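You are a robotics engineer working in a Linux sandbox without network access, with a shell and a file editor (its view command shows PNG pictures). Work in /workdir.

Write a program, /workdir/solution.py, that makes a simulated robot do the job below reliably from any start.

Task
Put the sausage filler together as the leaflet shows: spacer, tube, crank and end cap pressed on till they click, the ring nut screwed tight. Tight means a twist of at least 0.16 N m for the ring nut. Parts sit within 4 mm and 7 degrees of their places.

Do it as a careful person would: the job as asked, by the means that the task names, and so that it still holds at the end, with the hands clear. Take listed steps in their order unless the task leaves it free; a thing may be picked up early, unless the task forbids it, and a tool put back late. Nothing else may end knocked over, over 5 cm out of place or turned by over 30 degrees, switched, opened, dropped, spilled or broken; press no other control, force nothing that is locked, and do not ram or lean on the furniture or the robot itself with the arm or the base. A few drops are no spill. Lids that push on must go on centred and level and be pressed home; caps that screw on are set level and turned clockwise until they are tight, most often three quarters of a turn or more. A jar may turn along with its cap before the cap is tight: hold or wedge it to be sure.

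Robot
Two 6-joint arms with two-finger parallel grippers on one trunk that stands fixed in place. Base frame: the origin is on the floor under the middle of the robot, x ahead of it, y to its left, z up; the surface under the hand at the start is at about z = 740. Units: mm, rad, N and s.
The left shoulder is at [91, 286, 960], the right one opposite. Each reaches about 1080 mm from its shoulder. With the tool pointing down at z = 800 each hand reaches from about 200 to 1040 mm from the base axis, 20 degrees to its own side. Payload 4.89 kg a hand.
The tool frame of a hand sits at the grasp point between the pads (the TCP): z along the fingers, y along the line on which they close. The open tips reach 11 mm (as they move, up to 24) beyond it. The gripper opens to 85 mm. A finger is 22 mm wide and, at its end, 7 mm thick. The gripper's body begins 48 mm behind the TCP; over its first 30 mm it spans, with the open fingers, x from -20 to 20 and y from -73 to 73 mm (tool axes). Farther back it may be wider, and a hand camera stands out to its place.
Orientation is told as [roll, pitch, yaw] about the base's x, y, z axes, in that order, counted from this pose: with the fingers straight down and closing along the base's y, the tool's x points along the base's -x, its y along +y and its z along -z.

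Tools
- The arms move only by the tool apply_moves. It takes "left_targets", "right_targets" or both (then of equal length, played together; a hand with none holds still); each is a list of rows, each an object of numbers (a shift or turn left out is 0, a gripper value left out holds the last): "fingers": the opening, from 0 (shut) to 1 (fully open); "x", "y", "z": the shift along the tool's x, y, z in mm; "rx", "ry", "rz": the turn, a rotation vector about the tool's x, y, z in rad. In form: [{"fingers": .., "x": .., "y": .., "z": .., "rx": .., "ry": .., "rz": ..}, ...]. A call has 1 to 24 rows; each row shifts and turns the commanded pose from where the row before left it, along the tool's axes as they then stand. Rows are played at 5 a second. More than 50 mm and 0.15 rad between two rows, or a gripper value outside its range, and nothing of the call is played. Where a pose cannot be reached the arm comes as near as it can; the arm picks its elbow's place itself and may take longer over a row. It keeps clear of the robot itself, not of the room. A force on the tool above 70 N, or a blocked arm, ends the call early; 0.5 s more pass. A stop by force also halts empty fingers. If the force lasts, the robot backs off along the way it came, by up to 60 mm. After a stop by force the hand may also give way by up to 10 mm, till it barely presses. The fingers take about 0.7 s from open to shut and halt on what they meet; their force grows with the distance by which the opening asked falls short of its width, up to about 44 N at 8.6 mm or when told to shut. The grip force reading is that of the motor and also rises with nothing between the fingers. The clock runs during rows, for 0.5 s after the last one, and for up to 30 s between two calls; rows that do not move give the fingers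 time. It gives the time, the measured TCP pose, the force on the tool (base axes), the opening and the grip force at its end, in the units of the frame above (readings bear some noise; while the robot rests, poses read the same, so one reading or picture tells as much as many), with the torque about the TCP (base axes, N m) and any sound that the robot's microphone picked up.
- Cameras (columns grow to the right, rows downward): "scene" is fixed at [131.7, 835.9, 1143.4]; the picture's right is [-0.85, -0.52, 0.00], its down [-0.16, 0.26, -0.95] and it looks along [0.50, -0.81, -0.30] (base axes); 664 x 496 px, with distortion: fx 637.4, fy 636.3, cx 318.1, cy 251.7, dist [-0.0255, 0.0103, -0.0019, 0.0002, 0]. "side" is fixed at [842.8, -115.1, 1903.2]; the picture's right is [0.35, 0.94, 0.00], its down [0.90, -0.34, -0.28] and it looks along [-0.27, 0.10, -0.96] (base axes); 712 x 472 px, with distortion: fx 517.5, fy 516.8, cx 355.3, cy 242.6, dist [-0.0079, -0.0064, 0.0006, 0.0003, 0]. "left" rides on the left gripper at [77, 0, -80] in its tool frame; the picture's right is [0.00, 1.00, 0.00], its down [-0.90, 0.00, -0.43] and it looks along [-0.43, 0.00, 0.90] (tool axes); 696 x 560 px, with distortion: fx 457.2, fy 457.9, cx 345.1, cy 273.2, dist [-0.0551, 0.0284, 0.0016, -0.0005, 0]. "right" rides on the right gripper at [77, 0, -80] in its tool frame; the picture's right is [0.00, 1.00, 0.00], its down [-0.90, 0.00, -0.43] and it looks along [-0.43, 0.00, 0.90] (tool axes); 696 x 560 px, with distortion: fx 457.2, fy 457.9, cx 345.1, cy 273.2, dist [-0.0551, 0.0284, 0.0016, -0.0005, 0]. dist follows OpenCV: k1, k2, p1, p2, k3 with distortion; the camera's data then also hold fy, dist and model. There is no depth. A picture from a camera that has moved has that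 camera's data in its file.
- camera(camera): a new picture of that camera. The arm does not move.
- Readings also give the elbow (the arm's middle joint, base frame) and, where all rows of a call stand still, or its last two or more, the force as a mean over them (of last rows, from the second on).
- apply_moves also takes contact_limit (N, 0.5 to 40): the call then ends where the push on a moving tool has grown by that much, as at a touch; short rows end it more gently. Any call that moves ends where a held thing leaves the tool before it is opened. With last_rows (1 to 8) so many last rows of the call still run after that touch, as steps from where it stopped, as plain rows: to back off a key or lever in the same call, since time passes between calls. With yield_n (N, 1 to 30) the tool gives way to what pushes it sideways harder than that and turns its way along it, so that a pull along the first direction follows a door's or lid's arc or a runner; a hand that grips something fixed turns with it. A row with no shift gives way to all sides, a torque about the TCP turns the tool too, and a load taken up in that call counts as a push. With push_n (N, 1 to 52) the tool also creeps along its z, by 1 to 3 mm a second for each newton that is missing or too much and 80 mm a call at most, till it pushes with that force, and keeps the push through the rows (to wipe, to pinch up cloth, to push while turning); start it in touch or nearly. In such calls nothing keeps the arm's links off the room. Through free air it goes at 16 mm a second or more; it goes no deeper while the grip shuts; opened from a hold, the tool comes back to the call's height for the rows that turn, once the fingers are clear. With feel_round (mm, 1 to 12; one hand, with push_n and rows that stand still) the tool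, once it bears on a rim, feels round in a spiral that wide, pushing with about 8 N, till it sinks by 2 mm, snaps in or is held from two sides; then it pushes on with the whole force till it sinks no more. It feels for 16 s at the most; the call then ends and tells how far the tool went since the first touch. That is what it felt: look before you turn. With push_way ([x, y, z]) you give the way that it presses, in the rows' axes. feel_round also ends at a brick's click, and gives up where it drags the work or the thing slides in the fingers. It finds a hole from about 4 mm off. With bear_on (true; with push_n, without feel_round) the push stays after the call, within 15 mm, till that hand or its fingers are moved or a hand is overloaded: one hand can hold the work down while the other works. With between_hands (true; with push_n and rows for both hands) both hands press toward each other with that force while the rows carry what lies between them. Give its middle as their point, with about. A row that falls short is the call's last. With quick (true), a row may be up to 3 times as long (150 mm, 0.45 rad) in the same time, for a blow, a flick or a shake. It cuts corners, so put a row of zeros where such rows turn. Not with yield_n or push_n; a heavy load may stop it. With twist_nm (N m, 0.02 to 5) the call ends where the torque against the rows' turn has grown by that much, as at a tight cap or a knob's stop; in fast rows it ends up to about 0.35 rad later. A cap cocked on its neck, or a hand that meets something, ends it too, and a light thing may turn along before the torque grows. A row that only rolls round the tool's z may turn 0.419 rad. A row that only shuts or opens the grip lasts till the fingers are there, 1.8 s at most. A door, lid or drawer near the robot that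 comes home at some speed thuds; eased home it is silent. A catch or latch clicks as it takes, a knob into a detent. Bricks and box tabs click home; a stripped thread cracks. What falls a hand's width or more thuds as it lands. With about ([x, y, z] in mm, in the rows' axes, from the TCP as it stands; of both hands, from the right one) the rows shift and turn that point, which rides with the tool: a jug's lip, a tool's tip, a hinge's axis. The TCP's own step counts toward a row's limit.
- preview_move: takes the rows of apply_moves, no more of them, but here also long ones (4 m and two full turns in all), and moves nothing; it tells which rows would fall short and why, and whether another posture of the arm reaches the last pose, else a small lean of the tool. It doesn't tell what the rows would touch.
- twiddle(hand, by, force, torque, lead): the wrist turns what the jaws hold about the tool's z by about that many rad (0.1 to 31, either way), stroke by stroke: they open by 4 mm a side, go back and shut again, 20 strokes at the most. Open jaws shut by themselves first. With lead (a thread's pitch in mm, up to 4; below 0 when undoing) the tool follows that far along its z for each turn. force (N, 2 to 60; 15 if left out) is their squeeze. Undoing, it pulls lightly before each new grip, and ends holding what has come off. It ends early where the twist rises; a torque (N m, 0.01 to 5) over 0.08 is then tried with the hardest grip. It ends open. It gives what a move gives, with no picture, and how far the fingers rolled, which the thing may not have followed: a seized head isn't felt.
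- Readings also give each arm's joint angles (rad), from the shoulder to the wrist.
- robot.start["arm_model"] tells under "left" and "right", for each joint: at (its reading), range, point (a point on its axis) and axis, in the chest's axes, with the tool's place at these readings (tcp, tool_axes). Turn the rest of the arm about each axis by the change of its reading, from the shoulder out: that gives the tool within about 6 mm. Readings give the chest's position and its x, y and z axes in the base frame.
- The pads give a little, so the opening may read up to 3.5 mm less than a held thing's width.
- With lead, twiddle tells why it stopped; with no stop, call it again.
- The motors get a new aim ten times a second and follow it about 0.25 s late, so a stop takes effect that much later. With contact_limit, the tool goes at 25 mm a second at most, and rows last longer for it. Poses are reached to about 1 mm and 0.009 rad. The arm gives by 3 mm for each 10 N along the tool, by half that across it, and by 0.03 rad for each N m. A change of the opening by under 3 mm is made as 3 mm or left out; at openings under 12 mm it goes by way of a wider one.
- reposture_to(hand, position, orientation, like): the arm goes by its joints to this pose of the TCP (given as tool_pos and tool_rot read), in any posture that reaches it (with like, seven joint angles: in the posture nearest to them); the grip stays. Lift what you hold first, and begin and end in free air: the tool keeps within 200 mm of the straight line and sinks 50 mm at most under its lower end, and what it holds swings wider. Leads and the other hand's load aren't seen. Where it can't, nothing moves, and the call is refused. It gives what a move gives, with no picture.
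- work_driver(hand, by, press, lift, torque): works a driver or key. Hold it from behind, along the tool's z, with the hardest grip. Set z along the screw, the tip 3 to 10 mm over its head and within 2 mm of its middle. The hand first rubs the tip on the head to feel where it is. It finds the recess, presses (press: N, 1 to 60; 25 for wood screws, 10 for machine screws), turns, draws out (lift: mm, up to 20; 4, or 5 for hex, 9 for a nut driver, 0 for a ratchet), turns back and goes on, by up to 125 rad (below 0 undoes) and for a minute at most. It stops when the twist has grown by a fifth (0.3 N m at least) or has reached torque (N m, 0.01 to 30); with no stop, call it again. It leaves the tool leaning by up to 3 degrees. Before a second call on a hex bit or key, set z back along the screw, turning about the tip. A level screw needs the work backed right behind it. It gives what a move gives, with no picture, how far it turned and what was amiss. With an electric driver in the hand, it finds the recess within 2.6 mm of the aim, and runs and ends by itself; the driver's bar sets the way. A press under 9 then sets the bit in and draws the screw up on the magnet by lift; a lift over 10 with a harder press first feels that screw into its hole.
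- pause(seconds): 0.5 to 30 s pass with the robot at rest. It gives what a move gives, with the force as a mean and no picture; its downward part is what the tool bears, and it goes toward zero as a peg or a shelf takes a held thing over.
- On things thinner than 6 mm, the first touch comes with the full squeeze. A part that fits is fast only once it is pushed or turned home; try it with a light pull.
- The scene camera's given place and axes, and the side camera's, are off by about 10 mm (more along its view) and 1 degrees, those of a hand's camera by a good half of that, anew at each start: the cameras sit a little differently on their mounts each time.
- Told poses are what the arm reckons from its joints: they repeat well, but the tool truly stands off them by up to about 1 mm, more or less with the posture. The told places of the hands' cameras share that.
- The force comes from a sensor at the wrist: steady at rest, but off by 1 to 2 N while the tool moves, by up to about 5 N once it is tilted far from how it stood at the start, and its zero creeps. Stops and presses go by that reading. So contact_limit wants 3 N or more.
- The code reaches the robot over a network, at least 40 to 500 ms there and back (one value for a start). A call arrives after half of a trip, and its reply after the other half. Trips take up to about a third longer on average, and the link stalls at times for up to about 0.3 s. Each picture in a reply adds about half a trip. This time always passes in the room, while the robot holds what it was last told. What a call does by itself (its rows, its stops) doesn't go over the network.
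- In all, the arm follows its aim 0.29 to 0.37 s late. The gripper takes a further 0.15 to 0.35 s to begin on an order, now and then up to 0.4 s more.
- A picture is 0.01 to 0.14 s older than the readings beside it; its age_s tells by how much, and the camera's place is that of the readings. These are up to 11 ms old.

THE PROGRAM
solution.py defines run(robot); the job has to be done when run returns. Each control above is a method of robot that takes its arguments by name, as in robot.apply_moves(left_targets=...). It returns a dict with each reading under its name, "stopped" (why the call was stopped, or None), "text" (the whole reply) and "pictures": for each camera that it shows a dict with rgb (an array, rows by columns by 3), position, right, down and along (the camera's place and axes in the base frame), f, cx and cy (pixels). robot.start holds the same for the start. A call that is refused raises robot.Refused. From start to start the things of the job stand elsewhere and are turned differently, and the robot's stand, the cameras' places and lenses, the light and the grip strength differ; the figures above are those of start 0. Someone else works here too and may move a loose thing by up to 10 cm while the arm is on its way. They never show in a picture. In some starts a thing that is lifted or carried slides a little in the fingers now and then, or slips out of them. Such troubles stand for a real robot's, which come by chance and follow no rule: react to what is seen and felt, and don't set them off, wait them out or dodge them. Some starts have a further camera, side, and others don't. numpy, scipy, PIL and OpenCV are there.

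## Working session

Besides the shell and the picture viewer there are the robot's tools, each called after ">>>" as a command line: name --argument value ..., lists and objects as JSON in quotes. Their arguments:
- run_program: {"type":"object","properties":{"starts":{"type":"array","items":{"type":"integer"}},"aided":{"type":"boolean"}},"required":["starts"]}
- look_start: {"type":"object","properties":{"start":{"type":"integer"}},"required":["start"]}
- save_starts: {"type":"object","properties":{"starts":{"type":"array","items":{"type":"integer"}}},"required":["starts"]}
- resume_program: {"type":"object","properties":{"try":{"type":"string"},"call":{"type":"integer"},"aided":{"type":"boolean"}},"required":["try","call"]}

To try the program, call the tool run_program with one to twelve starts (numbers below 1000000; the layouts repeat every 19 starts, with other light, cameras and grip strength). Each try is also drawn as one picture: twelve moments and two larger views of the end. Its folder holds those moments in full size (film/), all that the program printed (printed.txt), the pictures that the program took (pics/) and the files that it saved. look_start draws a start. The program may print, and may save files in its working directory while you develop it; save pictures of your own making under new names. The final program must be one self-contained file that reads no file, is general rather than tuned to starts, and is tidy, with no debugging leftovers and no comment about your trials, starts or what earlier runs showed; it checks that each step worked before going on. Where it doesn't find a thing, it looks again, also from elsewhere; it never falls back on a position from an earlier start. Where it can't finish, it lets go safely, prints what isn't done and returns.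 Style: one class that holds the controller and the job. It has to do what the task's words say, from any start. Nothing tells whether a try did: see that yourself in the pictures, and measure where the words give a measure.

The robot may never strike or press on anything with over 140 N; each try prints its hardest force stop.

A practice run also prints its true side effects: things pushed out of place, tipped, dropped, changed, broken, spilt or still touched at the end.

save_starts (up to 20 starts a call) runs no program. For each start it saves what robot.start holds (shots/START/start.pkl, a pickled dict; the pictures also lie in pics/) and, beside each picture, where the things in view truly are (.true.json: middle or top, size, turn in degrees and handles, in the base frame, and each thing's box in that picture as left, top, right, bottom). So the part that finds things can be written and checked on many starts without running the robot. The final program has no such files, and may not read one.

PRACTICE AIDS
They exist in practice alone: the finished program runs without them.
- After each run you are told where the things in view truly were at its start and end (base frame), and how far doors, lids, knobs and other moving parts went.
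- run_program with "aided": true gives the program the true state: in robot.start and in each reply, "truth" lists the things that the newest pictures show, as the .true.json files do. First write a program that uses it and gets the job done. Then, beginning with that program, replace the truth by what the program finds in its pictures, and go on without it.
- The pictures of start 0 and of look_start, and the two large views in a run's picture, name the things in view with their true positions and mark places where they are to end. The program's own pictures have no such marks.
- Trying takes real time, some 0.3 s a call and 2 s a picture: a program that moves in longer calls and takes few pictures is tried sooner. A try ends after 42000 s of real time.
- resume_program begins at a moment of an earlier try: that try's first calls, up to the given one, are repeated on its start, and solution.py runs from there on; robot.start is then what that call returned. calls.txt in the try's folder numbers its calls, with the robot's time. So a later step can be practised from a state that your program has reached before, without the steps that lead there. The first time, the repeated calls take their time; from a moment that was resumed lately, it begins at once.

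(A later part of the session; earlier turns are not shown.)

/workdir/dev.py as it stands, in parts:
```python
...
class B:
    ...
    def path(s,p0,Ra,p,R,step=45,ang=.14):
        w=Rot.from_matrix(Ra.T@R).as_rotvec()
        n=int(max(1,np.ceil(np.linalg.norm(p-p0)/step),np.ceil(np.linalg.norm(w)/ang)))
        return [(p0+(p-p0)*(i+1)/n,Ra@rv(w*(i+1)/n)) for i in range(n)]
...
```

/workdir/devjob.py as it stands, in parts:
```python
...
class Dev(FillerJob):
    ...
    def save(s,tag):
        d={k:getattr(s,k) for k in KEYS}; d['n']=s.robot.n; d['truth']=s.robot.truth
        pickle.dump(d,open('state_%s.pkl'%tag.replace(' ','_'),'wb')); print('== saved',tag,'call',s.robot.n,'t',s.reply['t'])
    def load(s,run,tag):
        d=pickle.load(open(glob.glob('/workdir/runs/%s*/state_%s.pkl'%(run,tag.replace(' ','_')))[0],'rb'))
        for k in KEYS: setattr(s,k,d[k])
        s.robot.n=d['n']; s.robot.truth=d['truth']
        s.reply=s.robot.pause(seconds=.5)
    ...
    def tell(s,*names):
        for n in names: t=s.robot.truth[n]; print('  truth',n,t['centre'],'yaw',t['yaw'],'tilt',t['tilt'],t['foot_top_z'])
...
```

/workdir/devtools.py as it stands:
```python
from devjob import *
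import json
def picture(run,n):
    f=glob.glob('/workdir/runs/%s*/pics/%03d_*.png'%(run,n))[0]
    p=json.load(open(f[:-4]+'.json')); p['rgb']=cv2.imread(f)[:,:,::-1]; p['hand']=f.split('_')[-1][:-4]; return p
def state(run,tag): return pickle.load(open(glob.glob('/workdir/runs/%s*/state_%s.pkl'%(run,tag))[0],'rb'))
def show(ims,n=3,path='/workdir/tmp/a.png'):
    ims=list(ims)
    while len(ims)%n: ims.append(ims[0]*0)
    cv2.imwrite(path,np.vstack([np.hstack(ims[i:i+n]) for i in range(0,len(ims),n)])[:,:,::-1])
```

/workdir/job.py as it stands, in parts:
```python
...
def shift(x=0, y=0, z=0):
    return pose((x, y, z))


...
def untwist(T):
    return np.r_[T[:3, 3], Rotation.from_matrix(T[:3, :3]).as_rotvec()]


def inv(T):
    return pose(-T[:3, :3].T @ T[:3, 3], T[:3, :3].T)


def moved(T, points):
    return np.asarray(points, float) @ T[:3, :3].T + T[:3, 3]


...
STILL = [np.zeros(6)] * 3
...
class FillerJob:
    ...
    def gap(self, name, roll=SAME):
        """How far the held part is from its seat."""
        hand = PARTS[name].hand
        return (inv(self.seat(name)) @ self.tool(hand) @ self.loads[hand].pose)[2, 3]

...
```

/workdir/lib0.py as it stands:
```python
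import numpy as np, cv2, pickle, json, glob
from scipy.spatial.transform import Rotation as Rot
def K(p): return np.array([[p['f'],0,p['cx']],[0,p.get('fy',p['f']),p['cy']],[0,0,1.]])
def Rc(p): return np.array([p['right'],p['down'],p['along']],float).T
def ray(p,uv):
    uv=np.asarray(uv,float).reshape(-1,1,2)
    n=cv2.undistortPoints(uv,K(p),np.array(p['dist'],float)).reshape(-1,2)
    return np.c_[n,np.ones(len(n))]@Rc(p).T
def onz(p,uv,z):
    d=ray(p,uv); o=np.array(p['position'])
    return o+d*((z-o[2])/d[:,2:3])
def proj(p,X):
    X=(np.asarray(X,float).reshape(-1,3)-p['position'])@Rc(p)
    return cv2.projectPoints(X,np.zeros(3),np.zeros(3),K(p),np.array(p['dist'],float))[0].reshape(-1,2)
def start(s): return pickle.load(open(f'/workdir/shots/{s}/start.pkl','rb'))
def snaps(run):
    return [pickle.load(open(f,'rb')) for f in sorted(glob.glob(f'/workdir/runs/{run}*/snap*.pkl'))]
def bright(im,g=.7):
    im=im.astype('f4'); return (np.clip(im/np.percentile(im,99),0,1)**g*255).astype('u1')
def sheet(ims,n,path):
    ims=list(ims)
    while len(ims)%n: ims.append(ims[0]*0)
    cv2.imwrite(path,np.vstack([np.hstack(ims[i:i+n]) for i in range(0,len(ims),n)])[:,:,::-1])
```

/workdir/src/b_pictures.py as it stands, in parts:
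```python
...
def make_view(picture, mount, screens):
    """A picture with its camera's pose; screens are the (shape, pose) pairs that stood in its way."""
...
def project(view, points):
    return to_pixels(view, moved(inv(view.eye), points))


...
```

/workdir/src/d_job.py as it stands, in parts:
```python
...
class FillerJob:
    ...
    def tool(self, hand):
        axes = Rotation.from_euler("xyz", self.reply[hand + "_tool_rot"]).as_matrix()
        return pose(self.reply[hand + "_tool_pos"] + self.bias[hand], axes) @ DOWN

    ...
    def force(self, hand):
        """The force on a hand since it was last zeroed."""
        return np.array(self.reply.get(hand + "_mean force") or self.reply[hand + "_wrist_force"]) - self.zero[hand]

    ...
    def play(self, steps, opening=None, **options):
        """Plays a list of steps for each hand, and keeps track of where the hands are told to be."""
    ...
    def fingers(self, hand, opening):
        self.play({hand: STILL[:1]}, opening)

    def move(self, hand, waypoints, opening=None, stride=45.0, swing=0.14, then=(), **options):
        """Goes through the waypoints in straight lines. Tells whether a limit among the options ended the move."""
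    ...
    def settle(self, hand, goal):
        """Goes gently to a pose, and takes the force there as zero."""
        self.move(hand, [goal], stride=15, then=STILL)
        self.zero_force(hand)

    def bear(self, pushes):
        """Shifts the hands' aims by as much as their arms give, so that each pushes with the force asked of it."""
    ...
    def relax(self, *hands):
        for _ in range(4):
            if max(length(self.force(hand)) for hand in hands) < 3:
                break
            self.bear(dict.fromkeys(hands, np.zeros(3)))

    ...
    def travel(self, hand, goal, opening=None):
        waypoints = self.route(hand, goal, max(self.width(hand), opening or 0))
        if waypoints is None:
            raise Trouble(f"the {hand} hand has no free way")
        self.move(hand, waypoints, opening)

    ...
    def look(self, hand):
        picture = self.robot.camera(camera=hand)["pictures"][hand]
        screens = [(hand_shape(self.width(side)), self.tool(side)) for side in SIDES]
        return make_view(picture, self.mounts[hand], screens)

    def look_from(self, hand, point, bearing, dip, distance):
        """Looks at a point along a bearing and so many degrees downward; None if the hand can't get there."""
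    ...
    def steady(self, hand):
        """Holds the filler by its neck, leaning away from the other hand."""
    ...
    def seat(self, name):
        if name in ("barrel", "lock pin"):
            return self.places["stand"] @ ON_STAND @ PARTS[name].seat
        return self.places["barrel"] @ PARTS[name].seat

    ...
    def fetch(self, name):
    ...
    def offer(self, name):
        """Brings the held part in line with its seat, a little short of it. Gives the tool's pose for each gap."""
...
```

>>> resume_program --try "010_start8" --call 138 --aided true

```text
start 8: the program ran to its end; ended at 308 s after 15 calls; force stops 0; side effects: sf barrel is still touched; sf spacer is still touched; picture: runs/013_start8/film.png
truly, at the start (base frame, mm): filler stand middle [673.0, -73.0, 790.0], turned -164.0 degrees; filler barrel middle [797.0, -324.0, 807.0], turned -87.0 degrees; lock pin middle [605.0, 164.0, 763.0], turned -93.0 degrees; feed auger middle [805.0, 206.0, 767.0], turned -3.0 degrees; thrust collar middle [572.0, -363.0, 749.0], turned -102.0 degrees; feed hopper middle [796.0, -463.0, 768.0], turned -162.0 degrees; meat pusher middle [686.0, -462.0, 789.0], turned 125.0 degrees; star spacer middle [687.0, 289.0, 752.0], turned -37.0 degrees; sausage tube middle [703.0, 155.0, 782.0], turned -93.0 degrees; ring nut middle [575.0, 291.0, 759.0], turned -175.0 degrees; hand crank middle [683.0, -359.0, 774.0], turned -89.0 degrees; end cap middle [647.0, -562.0, 749.0], turned 48.0 degrees; green tray middle [701.0, 220.0, 754.0], turned -93.0 degrees; orange tray middle [708.0, -382.0, 755.0], turned -89.0 degrees
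truly, at the end (base frame, mm): filler stand middle [618.0, -29.0, 790.0], turned -90.0 degrees; filler barrel middle [619.0, -35.0, 875.0], turned -73.0 degrees; lock pin middle [611.0, -29.0, 823.0], turned -90.0 degrees; feed auger middle [619.0, -49.0, 867.0], turned 15.0 degrees; thrust collar middle [572.0, -363.0, 749.0], turned -102.0 degrees; feed hopper middle [796.0, -463.0, 768.0], turned -162.0 degrees; meat pusher middle [686.0, -462.0, 789.0], turned 125.0 degrees; star spacer middle [618.0, 18.0, 870.0], turned -180.0 degrees; sausage tube middle [702.0, 155.0, 782.0], turned -93.0 degrees; ring nut middle [574.0, 291.0, 759.0], turned -175.0 degrees; hand crank middle [683.0, -359.0, 774.0], turned -89.0 degrees; end cap middle [647.0, -562.0, 749.0], turned 48.0 degrees; green tray middle [700.0, 220.0, 754.0], turned -93.0 degrees; orange tray middle [708.0, -382.0, 755.0], turned -89.0 degrees; sausage filler leaflet middle [1002.0, -181.0, 873.0], turned -90.0 degrees
0.0 l 4  [619.9, 35.5, 876.1] F [0.01, -1.28, -2.67] T [-0.18, -0.1, -0.05] w 44.8  
4 gap 3.4672327975360346 [-0.39 -0.44 -0.53] [-0.75 -0.57 -0.32]
  #145 t291.8 l 4  [620.3, 34.7, 876.2] F [-0.33, 0.89, -2.57] T [-0.1, -0.1, -0.08] w 44.8  
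2 gap 2.679035843546874 [-0.73  1.73 -0.43] [-0.76 -0.79 -0.42]
  truth spacer [619.0, 14.0, 868.0] yaw -180.0 tilt 90 [839.0, 897.0]
  truth auger [619.0, -49.0, 867.0] yaw 0.0 tilt 90 [848.0, 886.0]
  truth barrel [619.0, -34.0, 875.0] yaw -77.0 tilt 90 [811.0, 938.0]
  #147 t300.3 l 5 {'push_n': 24, 'feel_round': 3} [619.2, 33.5, 879.3] F [0.56, 6.63, -3.15] T [-0.13, -0.06, -0.09] w 44.8 stopped in row 5 (left hand): it sank and bears again, or is held from two sides {'the left tool went since the first touch': [-0.9, -0.9, 3.3], 'TEXT': ['the left tool went since the first touch: [-0.9, -0.9, 3.3]']}
per_width: 38.4
right_finger_force: 46.8
right_joint angles: [0.119, 0.494, 0.0, 1.669, 2.023, 0.798, 1.368]
right_elbow: [258.8, -388.9, 1334.0]
left joints allow a turn about the tool's z of: [1.571, -4.363]
the left tool went since the first touch: [-0.9, -0.9, 3.3]
chest position: [0.1, -0.3, 959.8]
chest axes: [[1.0, -0.0001, 0.0], [0.0001, 1.0, 0.0], [0.0, 0.0, 1.0]]
stopped in row 5 (left hand): it sank and bears again, or is held from two sides; the commanded pose is now the measured one
gap 1.7398467647968552
  truth spacer [618.0, 14.0, 870.0] yaw -180.0 tilt 88 [841.0, 899.0]
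  truth auger [619.0, -49.0, 867.0] yaw 13.0 tilt 91 [847.0, 888.0]
  truth barrel [619.0, -35.0, 875.0] yaw -73.0 tilt 88 [811.0, 940.0]
  #149 t302.5 l 4  [619.1, 33.7, 879.1] F [0.07, -0.7, -2.51] T [-0.1, -0.07, -0.07] w 44.8  
2.739846764796855 gap 1.9401758658930248 [-0.33  0.14 -0.37] [-0.72  0.91 -0.6 ]
  #150 t304.3 l 4  [619.0, 34.8, 879.4] F [0.23, -1.19, -2.75] T [-0.08, -0.09, -0.04] w 44.8  
3.739846764796855 gap 3.0399867181295654 [-0.17 -0.35 -0.61] [-0.77  1.09 -0.56]
  #151 t306.0 l 4  [618.8, 35.8, 879.1] F [-0.01, -1.65, -2.49] T [-0.06, -0.16, 0.0] w 44.8  
4.739846764796855 gap 4.041806953202077 [-0.41 -0.81 -0.35] [-0.77  1.11 -0.56]
  #152 t307.7 l 4  [618.3, 37.8, 879.1] F [0.33, -1.26, -2.32] T [-0.08, -0.09, -0.05] w 44.8  
6.739846764796855 gap 6.044553094527018 [-0.07 -0.42 -0.18] [-0.75  1.09 -0.51]
  truth spacer [618.0, 18.0, 870.0] yaw -180.0 tilt 88 [841.0, 899.0]
  truth auger [619.0, -49.0, 867.0] yaw 15.0 tilt 91 [847.0, 888.0]
  truth barrel [619.0, -35.0, 875.0] yaw -73.0 tilt 89 [811.0, 940.0]
```

```bash
cd /workdir && cut -c1-450 runs/013_start8/printed.txt | head -90; ls tmp pics | head -80
```

```text
  #140 t283.0 l 4  [619.8, 35.7, 876.1] F [0.31, -1.05, -2.27] T [-0.14, -0.08, -0.06] w 44.8  
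3.5 gap 3.6835538943180417 [-0.09 -0.21 -0.13] [-0.71 -0.51 -0.33]
  #141 t284.8 l 4  [619.9, 36.5, 876.1] F [0.38, -1.38, -2.3] T [-0.15, -0.11, -0.05] w 44.8  
4.5 gap 4.467214355885027 [-0.02 -0.54 -0.16] [-0.71 -0.58 -0.32]
  #142 t286.6 l 4  [619.6, 37.7, 876.2] F [0.21, -1.36, -2.6] T [-0.15, -0.11, -0.06] w 44.8  
6 gap 5.670129443311893 [-0.19 -0.52 -0.46] [-0.72 -0.55 -0.36]
  #143 t288.3 l 4  [620.1, 39.6, 876.3] F [0.66, -1.5, -2.68] T [-0.08, -0.06, -0.14] w 44.8  
8 gap 7.567069557257113 [ 0.26 -0.66 -0.54] [-0.77 -0.58 -0.34]
  #144 t290.0 l 4  [619.9, 35.5, 876.1] F [0.01, -1.28, -2.67] T [-0.18, -0.1, -0.05] w 44.8  
4 gap 3.4672327975360346 [-0.39 -0.44 -0.53] [-0.75 -0.57 -0.32]
  #145 t291.8 l 4  [620.3, 34.7, 876.2] F [-0.33, 0.89, -2.57] T [-0.1, -0.1, -0.08] w 44.8  
2 gap 2.679035843546874 [-0.73  1.73 -0.43] [-0.76 -0.79 -0.42]
  truth spacer [619.0, 14.0, 868.0] yaw -180.0 tilt 90 [839.0, 897.0]
  truth auger [619.0, -49.0, 867.0] yaw 0.0 tilt 90 [848.0, 886.0]
  truth barrel [619.0, -34.0, 875.0] yaw -77.0 tilt 90 [811.0, 938.0]
  #147 t300.3 l 5 {'push_n': 24, 'feel_round': 3} [619.2, 33.5, 879.3] F [0.56, 6.63, -3.15] T [-0.13, -0.06, -0.09] w 44.8 stopped in row 5 (left hand): it sank and bears again, or is held from two sides {'the left tool went since the first touch': [-0.9, -0.9, 3.3], 'TEXT': ['the left tool went since the first touch: [-0.9, -0.9, 3.3]']}
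per_width: 38.4
right_finger_force: 46.8
right_joint angles: [0.119, 0.494, 0.0, 1.669, 2.023, 0.798, 1.368]
right_elbow: [258.8, -388.9, 1334.0]
left joints allow a turn about the tool's z of: [1.571, -4.363]
the left tool went since the first touch: [-0.9, -0.9, 3.3]
chest position: [0.1, -0.3, 959.8]
chest axes: [[1.0, -0.0001, 0.0], [0.0001, 1.0, 0.0], [0.0, 0.0, 1.0]]
stopped in row 5 (left hand): it sank and bears again, or is held from two sides; the commanded pose is now the measured one
gap 1.7398467647968552
  truth spacer [618.0, 14.0, 870.0] yaw -180.0 tilt 88 [841.0, 899.0]
  truth auger [619.0, -49.0, 867.0] yaw 13.0 tilt 91 [847.0, 888.0]
  truth barrel [619.0, -35.0, 875.0] yaw -73.0 tilt 88 [811.0, 940.0]
  #149 t302.5 l 4  [619.1, 33.7, 879.1] F [0.07, -0.7, -2.51] T [-0.1, -0.07, -0.07] w 44.8  
2.739846764796855 gap 1.9401758658930248 [-0.33  0.14 -0.37] [-0.72  0.91 -0.6 ]
  #150 t304.3 l 4  [619.0, 34.8, 879.4] F [0.23, -1.19, -2.75] T [-0.08, -0.09, -0.04] w 44.8  
3.739846764796855 gap 3.0399867181295654 [-0.17 -0.35 -0.61] [-0.77  1.09 -0.56]
  #151 t306.0 l 4  [618.8, 35.8, 879.1] F [-0.01, -1.65, -2.49] T [-0.06, -0.16, 0.0] w 44.8  
4.739846764796855 gap 4.041806953202077 [-0.41 -0.81 -0.35] [-0.77  1.11 -0.56]
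  #152 t307.7 l 4  [618.3, 37.8, 879.1] F [0.33, -1.26, -2.32] T [-0.08, -0.09, -0.05] w 44.8  
6.739846764796855 gap 6.044553094527018 [-0.07 -0.42 -0.18] [-0.75  1.09 -0.51]
  truth spacer [618.0, 18.0, 870.0] yaw -180.0 tilt 88 [841.0, 899.0]
  truth auger [619.0, -49.0, 867.0] yaw 15.0 tilt 91 [847.0, 888.0]
  truth barrel [619.0, -35.0, 875.0] yaw -73.0 tilt 89 [811.0, 940.0]
pics:

tmp:
a.png
all_left.png
all_right.png
all_scene.png
all_side.png
l0.png
l1.png
l10.png
l11.png
l12.png
l13.png
l14.png
l15.png
l2.png
l3.png
l4.png
l5.png
l6.png
l7.png
l8.png
l9.png
leaf.png
mount8.pkl
mount8b.pkl
s_auger.png
s_barrel.png
s_cap.png
s_collar.png
s_crank.png
s_hopper.png
s_nut.png
s_pin.png
s_pusher.png
s_spacer.png
s_stand.png
s_tube.png
t1.py
t2.py
t3.py
t4.py
v.py
```

View /workdir/tmp/leaf.png

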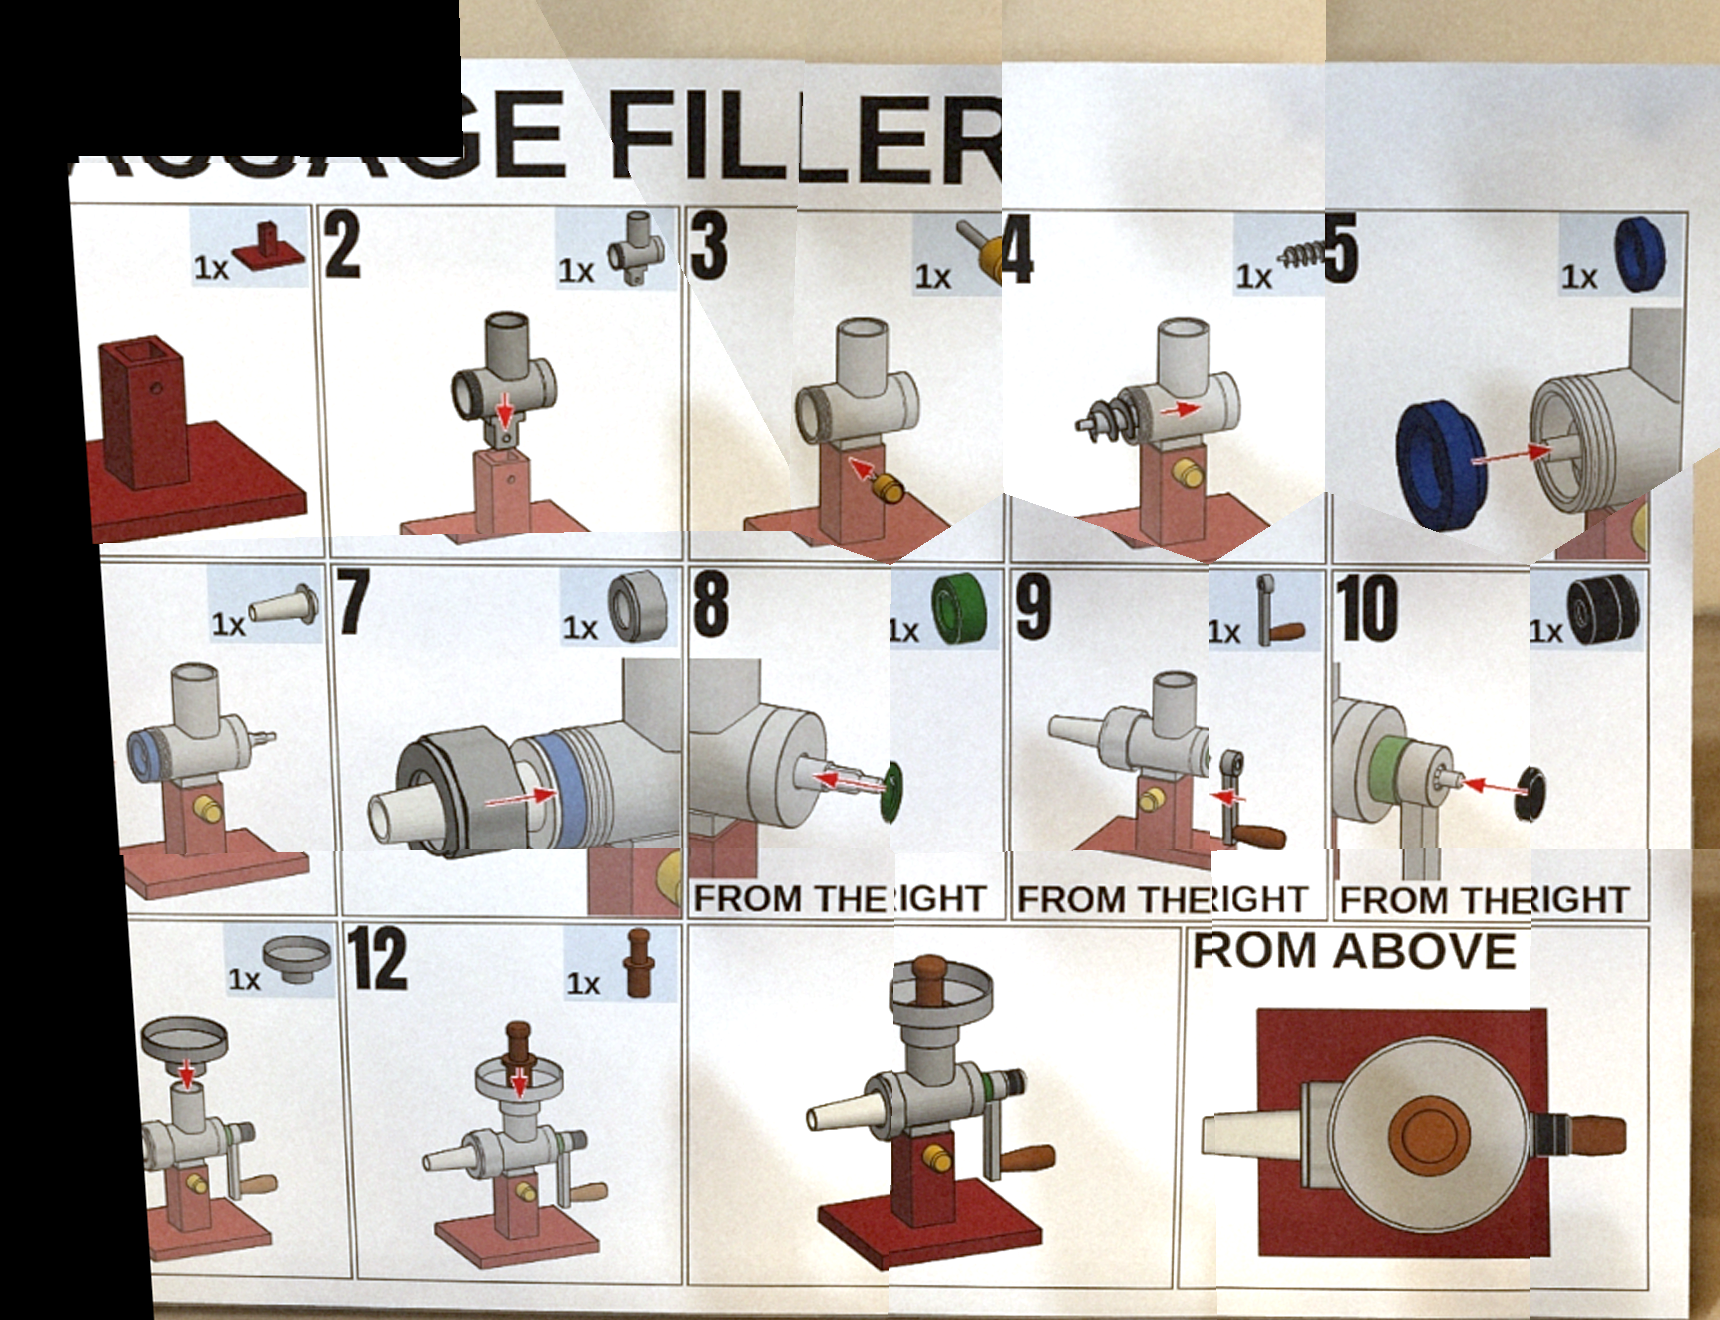

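View /workdir/tmp/s_spacer.png

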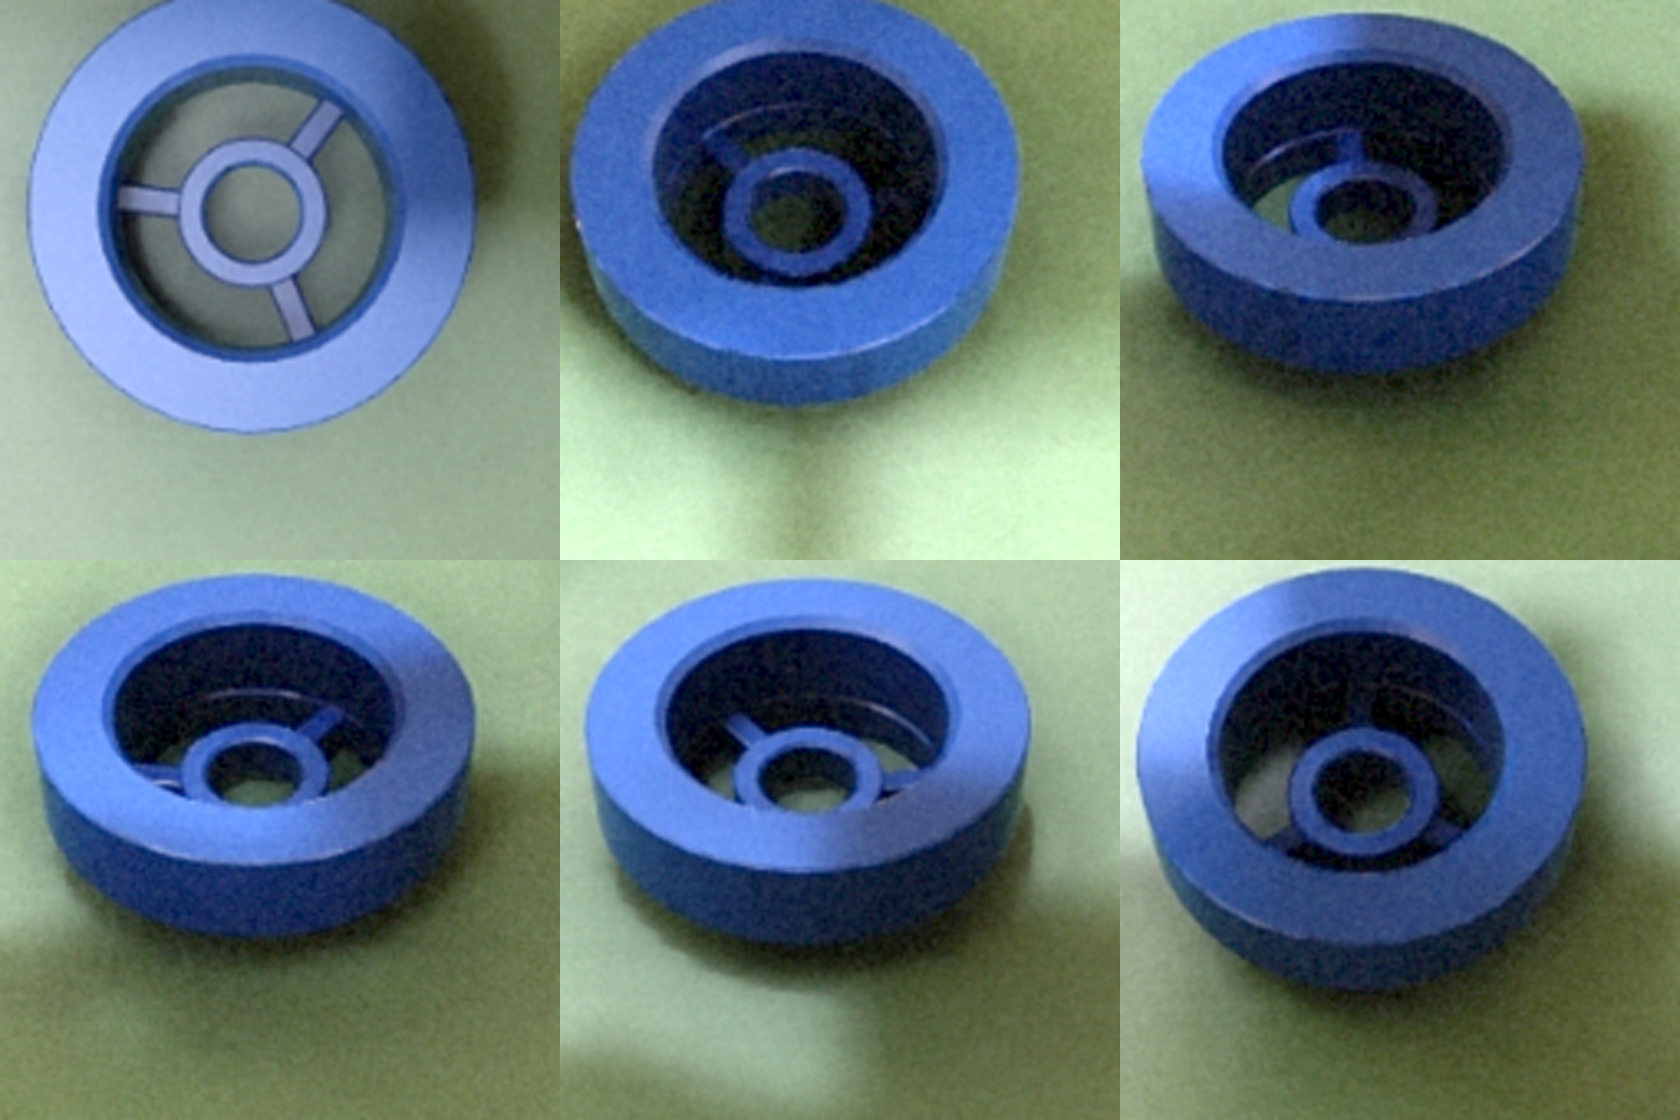

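```bash
cd /workdir && cat > solution.py <<'EOF'
import sys; sys.path.insert(0,'/workdir')
from devjob import *
def run(robot):
    j=Dev(robot); j.load('010','touch spacer')
    n='spacer'
    start=j.tool('left'); way=-j.seat(n)[:3,2]; g0=j.gap(n)
    at=lambda g: shift(*((g0-g)*way))@start
    def go(g):
        j.play({'left':[untwist(inv(j.aims['left'])@at(g))/3]*3+STILL}); j.aims['left']=at(g)
        print(g,'gap %.2f'%j.gap(n),j.force('left'),j.force('right'))
    for g in (0,-2,-4,-6,-8,-10):
        go(g); go(5.5); j.look('right'); j.tell(n,'barrel')
EOF
```

```text
(no output)
```

>>> resume_program --try "010_start8" --call 138 --aided true

```text
start 8: the program ran to its end; ended at 310 s after 19 calls; force stops 0; side effects: sf barrel is still touched; sf spacer is still touched; picture: runs/014_start8/film.png
truly, at the start (base frame, mm): filler stand middle [673.0, -73.0, 790.0], turned -164.0 degrees; filler barrel middle [797.0, -324.0, 807.0], turned -87.0 degrees; lock pin middle [605.0, 164.0, 763.0], turned -93.0 degrees; feed auger middle [805.0, 206.0, 767.0], turned -3.0 degrees; thrust collar middle [572.0, -363.0, 749.0], turned -102.0 degrees; feed hopper middle [796.0, -463.0, 768.0], turned -162.0 degrees; meat pusher middle [686.0, -462.0, 789.0], turned 125.0 degrees; star spacer middle [687.0, 289.0, 752.0], turned -37.0 degrees; sausage tube middle [703.0, 155.0, 782.0], turned -93.0 degrees; ring nut middle [575.0, 291.0, 759.0], turned -175.0 degrees; hand crank middle [683.0, -359.0, 774.0], turned -89.0 degrees; end cap middle [647.0, -562.0, 749.0], turned 48.0 degrees; green tray middle [701.0, 220.0, 754.0], turned -93.0 degrees; orange tray middle [708.0, -382.0, 755.0], turned -89.0 degrees
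truly, at the end (base frame, mm): filler stand middle [619.0, -30.0, 790.0], turned -90.0 degrees; filler barrel middle [619.0, -34.0, 875.0], turned -87.0 degrees; lock pin middle [611.0, -30.0, 823.0], turned -90.0 degrees; feed auger middle [619.0, -49.0, 867.0], turned 0.0 degrees; thrust collar middle [572.0, -363.0, 749.0], turned -102.0 degrees; feed hopper middle [796.0, -463.0, 768.0], turned -162.0 degrees; meat pusher middle [686.0, -462.0, 789.0], turned 125.0 degrees; star spacer middle [618.0, 18.0, 867.0], turned -180.0 degrees; sausage tube middle [702.0, 155.0, 782.0], turned -93.0 degrees; ring nut middle [574.0, 291.0, 759.0], turned -175.0 degrees; hand crank middle [683.0, -359.0, 774.0], turned -89.0 degrees; end cap middle [647.0, -562.0, 749.0], turned 48.0 degrees; green tray middle [700.0, 220.0, 754.0], turned -93.0 degrees; orange tray middle [708.0, -382.0, 755.0], turned -89.0 degrees; sausage filler leaflet middle [1002.0, -181.0, 873.0], turned -90.0 degrees
0 gap 2.79 [ 0.05  8.52 -0.09] [-0.97 -1.97 -0.55]
5.5 gap 5.37 [-0.12 -0.09 -0.39] [-0.68 -0.86 -0.46]
  truth spacer [618.0, 17.0, 868.0] yaw -180.0 tilt 90 [839.0, 897.0]
  truth barrel [619.0, -34.0, 875.0] yaw -124.0 tilt 90 [811.0, 938.0]
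-2 gap 2.51 [-1.14 10.75  0.52] [-0.88 -2.49 -0.58]
5.5 gap 4.97 [ 0.06 -1.01 -0.35] [-0.74 -0.93 -0.37]
  truth spacer [618.0, 17.0, 868.0] yaw -180.0 tilt 90 [839.0, 897.0]
  truth barrel [619.0, -34.0, 875.0] yaw -59.0 tilt 90 [811.0, 938.0]
-4 gap 2.42 [-1.19 16.9   1.19] [-1.13 -3.38 -0.05]
5.5 gap 4.87 [ 0.07 -0.5  -0.07] [-0.52 -1.12 -0.14]
  truth spacer [619.0, 16.0, 868.0] yaw -180.0 tilt 90 [839.0, 896.0]
  truth barrel [619.0, -34.0, 875.0] yaw -86.0 tilt 90 [811.0, 938.0]
-6 gap 2.04 [-2.91 22.52  2.13] [-0.94 -3.87 -0.09]
5.5 gap 5.38 [ 0.02 -0.55  0.76] [-0.27 -0.71  0.02]
  truth spacer [619.0, 17.0, 867.0] yaw -180.0 tilt 90 [838.0, 896.0]
  truth barrel [619.0, -34.0, 875.0] yaw -91.0 tilt 90 [811.0, 938.0]
-8 gap 1.36 [-3.   25.89  1.71] [-0.87 -5.69 -0.22]
5.5 gap 4.87 [ 0.19 -0.68  0.78] [-0.73 -1.44  0.32]
  truth spacer [619.0, 16.0, 867.0] yaw -180.0 tilt 90 [838.0, 896.0]
  truth barrel [619.0, -34.0, 875.0] yaw -165.0 tilt 90 [811.0, 938.0]
-10 gap 0.05 [-3.02 28.37  2.7 ] [-1.75 -5.89 -1.01]
5.5 gap 5.27 [-0.27 -0.37 -0.01] [-0.9  -1.31 -0.58]
  truth spacer [618.0, 18.0, 867.0] yaw -180.0 tilt 90 [838.0, 896.0]
  truth barrel [619.0, -34.0, 875.0] yaw -110.0 tilt 90 [811.0, 938.0]
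```

```bash
cd /workdir && cat > solution.py <<'EOF'
import sys; sys.path.insert(0,'/workdir')
from devjob import *
def run(robot):
    j=Dev(robot); j.load('012','spacer')
    n='spacer'; back=j.tool('left')
    j.places[n]=j.seat(n)
    p=moved(j.places['barrel'],(-44,0,0))
    for b,d,r in ((0,30,170),(0,50,170),(180,70,170),(-50,35,170),(-90,30,170),(-90,15,170)):
        v=j.look_from('left',p,b,d,r); print(b,d,v is not None)
    j.tell(n,'barrel')
    j.travel('left',back,60)
    goal=shift(0,14.5+3-8.5+0.0,0)@back
    s=pickle.load(open('/workdir/runs/010_start8/state_touch_spacer.pkl','rb'))
    goal=shift(-1,3,-1)@s['aims']['left']
    j.robot.loud=True
    j.move('left',[goal@shift(z=-40)]); j.settle('left',goal); j.fingers('left',0); j.play({'left':STILL})
    for i in range(4):
        j.play({'left':[untwist(inv(j.aims['left'])@shift(0,1.5,0)@j.aims['left'])]+STILL})
        j.look('right'); j.tell(n,'barrel')
EOF
```

```text
(no output)
```

>>> resume_program --try "012_start8" --call 166 --aided true

```text
start 8: the program ran to its end; ended at 347 s after 20 calls; force stops 0; side effects: sf barrel is still touched; sf spacer is still touched; picture: runs/015_start8/film.png
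truly, at the start (base frame, mm): filler stand middle [673.0, -73.0, 790.0], turned -164.0 degrees; filler barrel middle [797.0, -324.0, 807.0], turned -87.0 degrees; lock pin middle [605.0, 164.0, 763.0], turned -93.0 degrees; feed auger middle [805.0, 206.0, 767.0], turned -3.0 degrees; thrust collar middle [572.0, -363.0, 749.0], turned -102.0 degrees; feed hopper middle [796.0, -463.0, 768.0], turned -162.0 degrees; meat pusher middle [686.0, -462.0, 789.0], turned 125.0 degrees; star spacer middle [687.0, 289.0, 752.0], turned -37.0 degrees; sausage tube middle [703.0, 155.0, 782.0], turned -93.0 degrees; ring nut middle [575.0, 291.0, 759.0], turned -175.0 degrees; hand crank middle [683.0, -359.0, 774.0], turned -89.0 degrees; end cap middle [647.0, -562.0, 749.0], turned 48.0 degrees; green tray middle [701.0, 220.0, 754.0], turned -93.0 degrees; orange tray middle [708.0, -382.0, 755.0], turned -89.0 degrees
truly, at the end (base frame, mm): filler stand middle [619.0, -29.0, 790.0], turned -90.0 degrees; filler barrel middle [618.0, -31.0, 876.0], turned 110.0 degrees; lock pin middle [611.0, -29.0, 823.0], turned -91.0 degrees; feed auger middle [618.0, -45.0, 869.0], turned -37.0 degrees; thrust collar middle [572.0, -363.0, 749.0], turned -102.0 degrees; feed hopper middle [796.0, -463.0, 768.0], turned -162.0 degrees; meat pusher middle [686.0, -462.0, 789.0], turned 125.0 degrees; star spacer middle [617.0, 22.0, 867.0], turned -179.0 degrees; sausage tube middle [702.0, 155.0, 782.0], turned -93.0 degrees; ring nut middle [574.0, 291.0, 759.0], turned -175.0 degrees; end cap middle [647.0, -562.0, 749.0], turned 48.0 degrees; green tray middle [700.0, 220.0, 754.0], turned -93.0 degrees; orange tray middle [708.0, -382.0, 755.0], turned -89.0 degrees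; sausage filler leaflet middle [1002.0, -181.0, 873.0], turned -90.0 degrees
0 30 False
0 50 False
180 70 False
-50 35 True
-90 30 True
-90 15 True
  truth spacer [618.0, 17.0, 867.0] yaw -179.0 tilt 93 [838.0, 895.0]
  truth barrel [618.0, -31.0, 876.0] yaw 109.0 tilt 93 [810.0, 942.0]
  #175 t331.9 l 1  [622.8, 66.4, 901.8] F [0.1, -1.9, -2.3] T [-0.04, -0.11, -0.07] w 60.5  
  #176 t334.0 l 6  [619.0, 37.8, 875.1] F [0.75, -1.27, -2.11] T [-0.13, -0.03, -0.12] w 60.5  
  #177 t336.4 l 1  [619.1, 37.8, 875.1] F [0.5, -1.07, -1.97] T [-0.15, -0.03, -0.12] w 44.8  
  #178 t337.9 l 3  [619.1, 37.8, 875.1] F [0.39, -1.09, -1.89] T [-0.15, -0.03, -0.12] w 44.8  
  #179 t339.6 l 4  [619.0, 38.9, 875.0] F [0.17, -1.09, -1.84] T [-0.11, -0.1, -0.07] w 44.8  
  truth spacer [618.0, 18.0, 867.0] yaw -179.0 tilt 93 [838.0, 895.0]
  truth barrel [618.0, -31.0, 876.0] yaw 110.0 tilt 93 [810.0, 942.0]
  #181 t341.8 l 4  [618.6, 40.7, 874.8] F [0.76, -1.32, -2.06] T [-0.1, -0.01, -0.14] w 44.8  
  truth spacer [618.0, 20.0, 866.0] yaw -179.0 tilt 93 [838.0, 895.0]
  truth barrel [618.0, -31.0, 876.0] yaw 110.0 tilt 93 [810.0, 942.0]
  #183 t344.0 l 4  [618.4, 41.8, 874.8] F [0.91, -1.73, -2.24] T [-0.06, -0.02, -0.13] w 44.8  
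  truth spacer [618.0, 21.0, 866.0] yaw -179.0 tilt 93 [837.0, 895.0]
  truth barrel [618.0, -31.0, 876.0] yaw 110.0 tilt 93 [810.0, 942.0]
  #185 t346.1 l 4  [618.2, 43.6, 875.4] F [0.38, -1.39, -2.2] T [-0.11, -0.11, -0.04] w 44.8  
  truth spacer [617.0, 22.0, 867.0] yaw -179.0 tilt 93 [838.0, 896.0]
  truth barrel [618.0, -31.0, 876.0] yaw 110.0 tilt 93 [810.0, 942.0]
```

```bash
cd /workdir && cat > tmp/v.py <<'EOF'
import sys; sys.path.insert(0,'/workdir')
from devtools import *
s=state('012','spacer')
fs=sorted(glob.glob('/workdir/runs/015*/pics/*.png')); print(fs)
ims=[]
for f in fs[:4]+fs[-2:]:
    p=picture('015',int(os.path.basename(f)[:3])); v=make_view(p,s['mounts'][p['hand']],[])
    B=s['places']['barrel']
    c=project(v,moved(B,(-47,0,0))); r=95; k=300/r
    A=np.array([[-k,0,300+k*c[0]],[0,-k,300+k*c[1]]])
    ims.append(cv2.warpAffine(bright(v.image),A,(600,600),flags=cv2.INTER_CUBIC))
show(ims,3)
EOF
python tmp/v.py
```

```text
['/workdir/runs/015_start8/pics/205_right.png', '/workdir/runs/015_start8/pics/209_left.png', '/workdir/runs/015_start8/pics/211_left.png', '/workdir/runs/015_start8/pics/213_left.png', '/workdir/runs/015_start8/pics/221_right.png', '/workdir/runs/015_start8/pics/223_right.png', '/workdir/runs/015_start8/pics/225_right.png', '/workdir/runs/015_start8/pics/227_right.png']
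```

View /workdir/tmp/a.png

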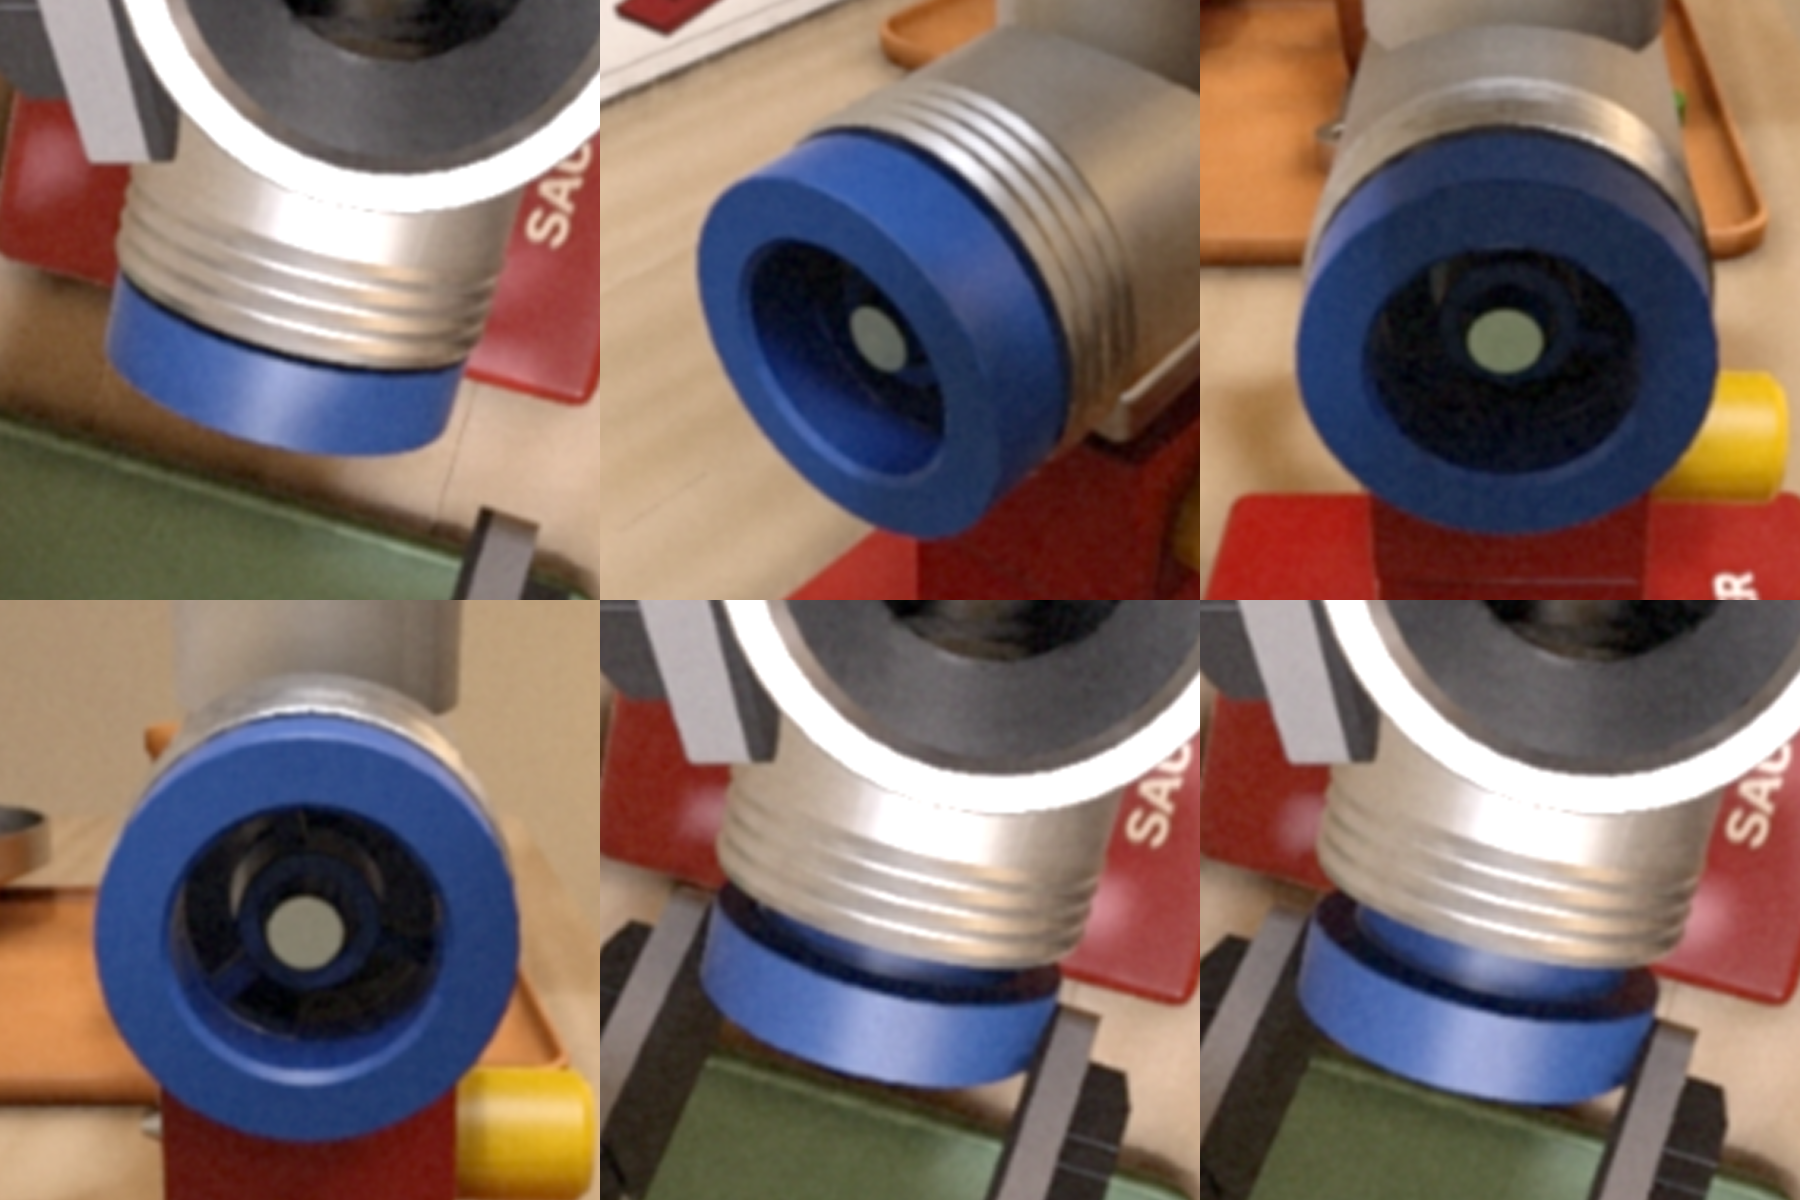

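```bash
cd /workdir && cat > solution.py <<'EOF'
import sys; sys.path.insert(0,'/workdir')
from devjob import *
def run(robot):
    j=Dev(robot); j.load('009','lock pin')
    n='spacer'
    j.fetch(n); j.steady('right'); at=j.offer(n); j.save('offered')
    j.move('left',[at(-3)],stride=1.5,contact_limit=6); print('gap',j.gap(n)); j.look('right'); j.tell(n,'barrel')
    way=-j.seat(n)[:3,2]
    for f in (8,14,20,26,30):
        j.bear({'left':f*way,'right':-0.5*f*way}); print(f,'gap',j.gap(n),j.force('left'),j.force('right'))
        j.look('right'); j.tell(n,'barrel')
    j.relax('left','right')
    j.move('left',[at(8)],stride=1.5,contact_limit=6); print('gap',j.gap(n)); j.look('right'); j.tell(n,'barrel')
EOF
```

```text
(no output)
```

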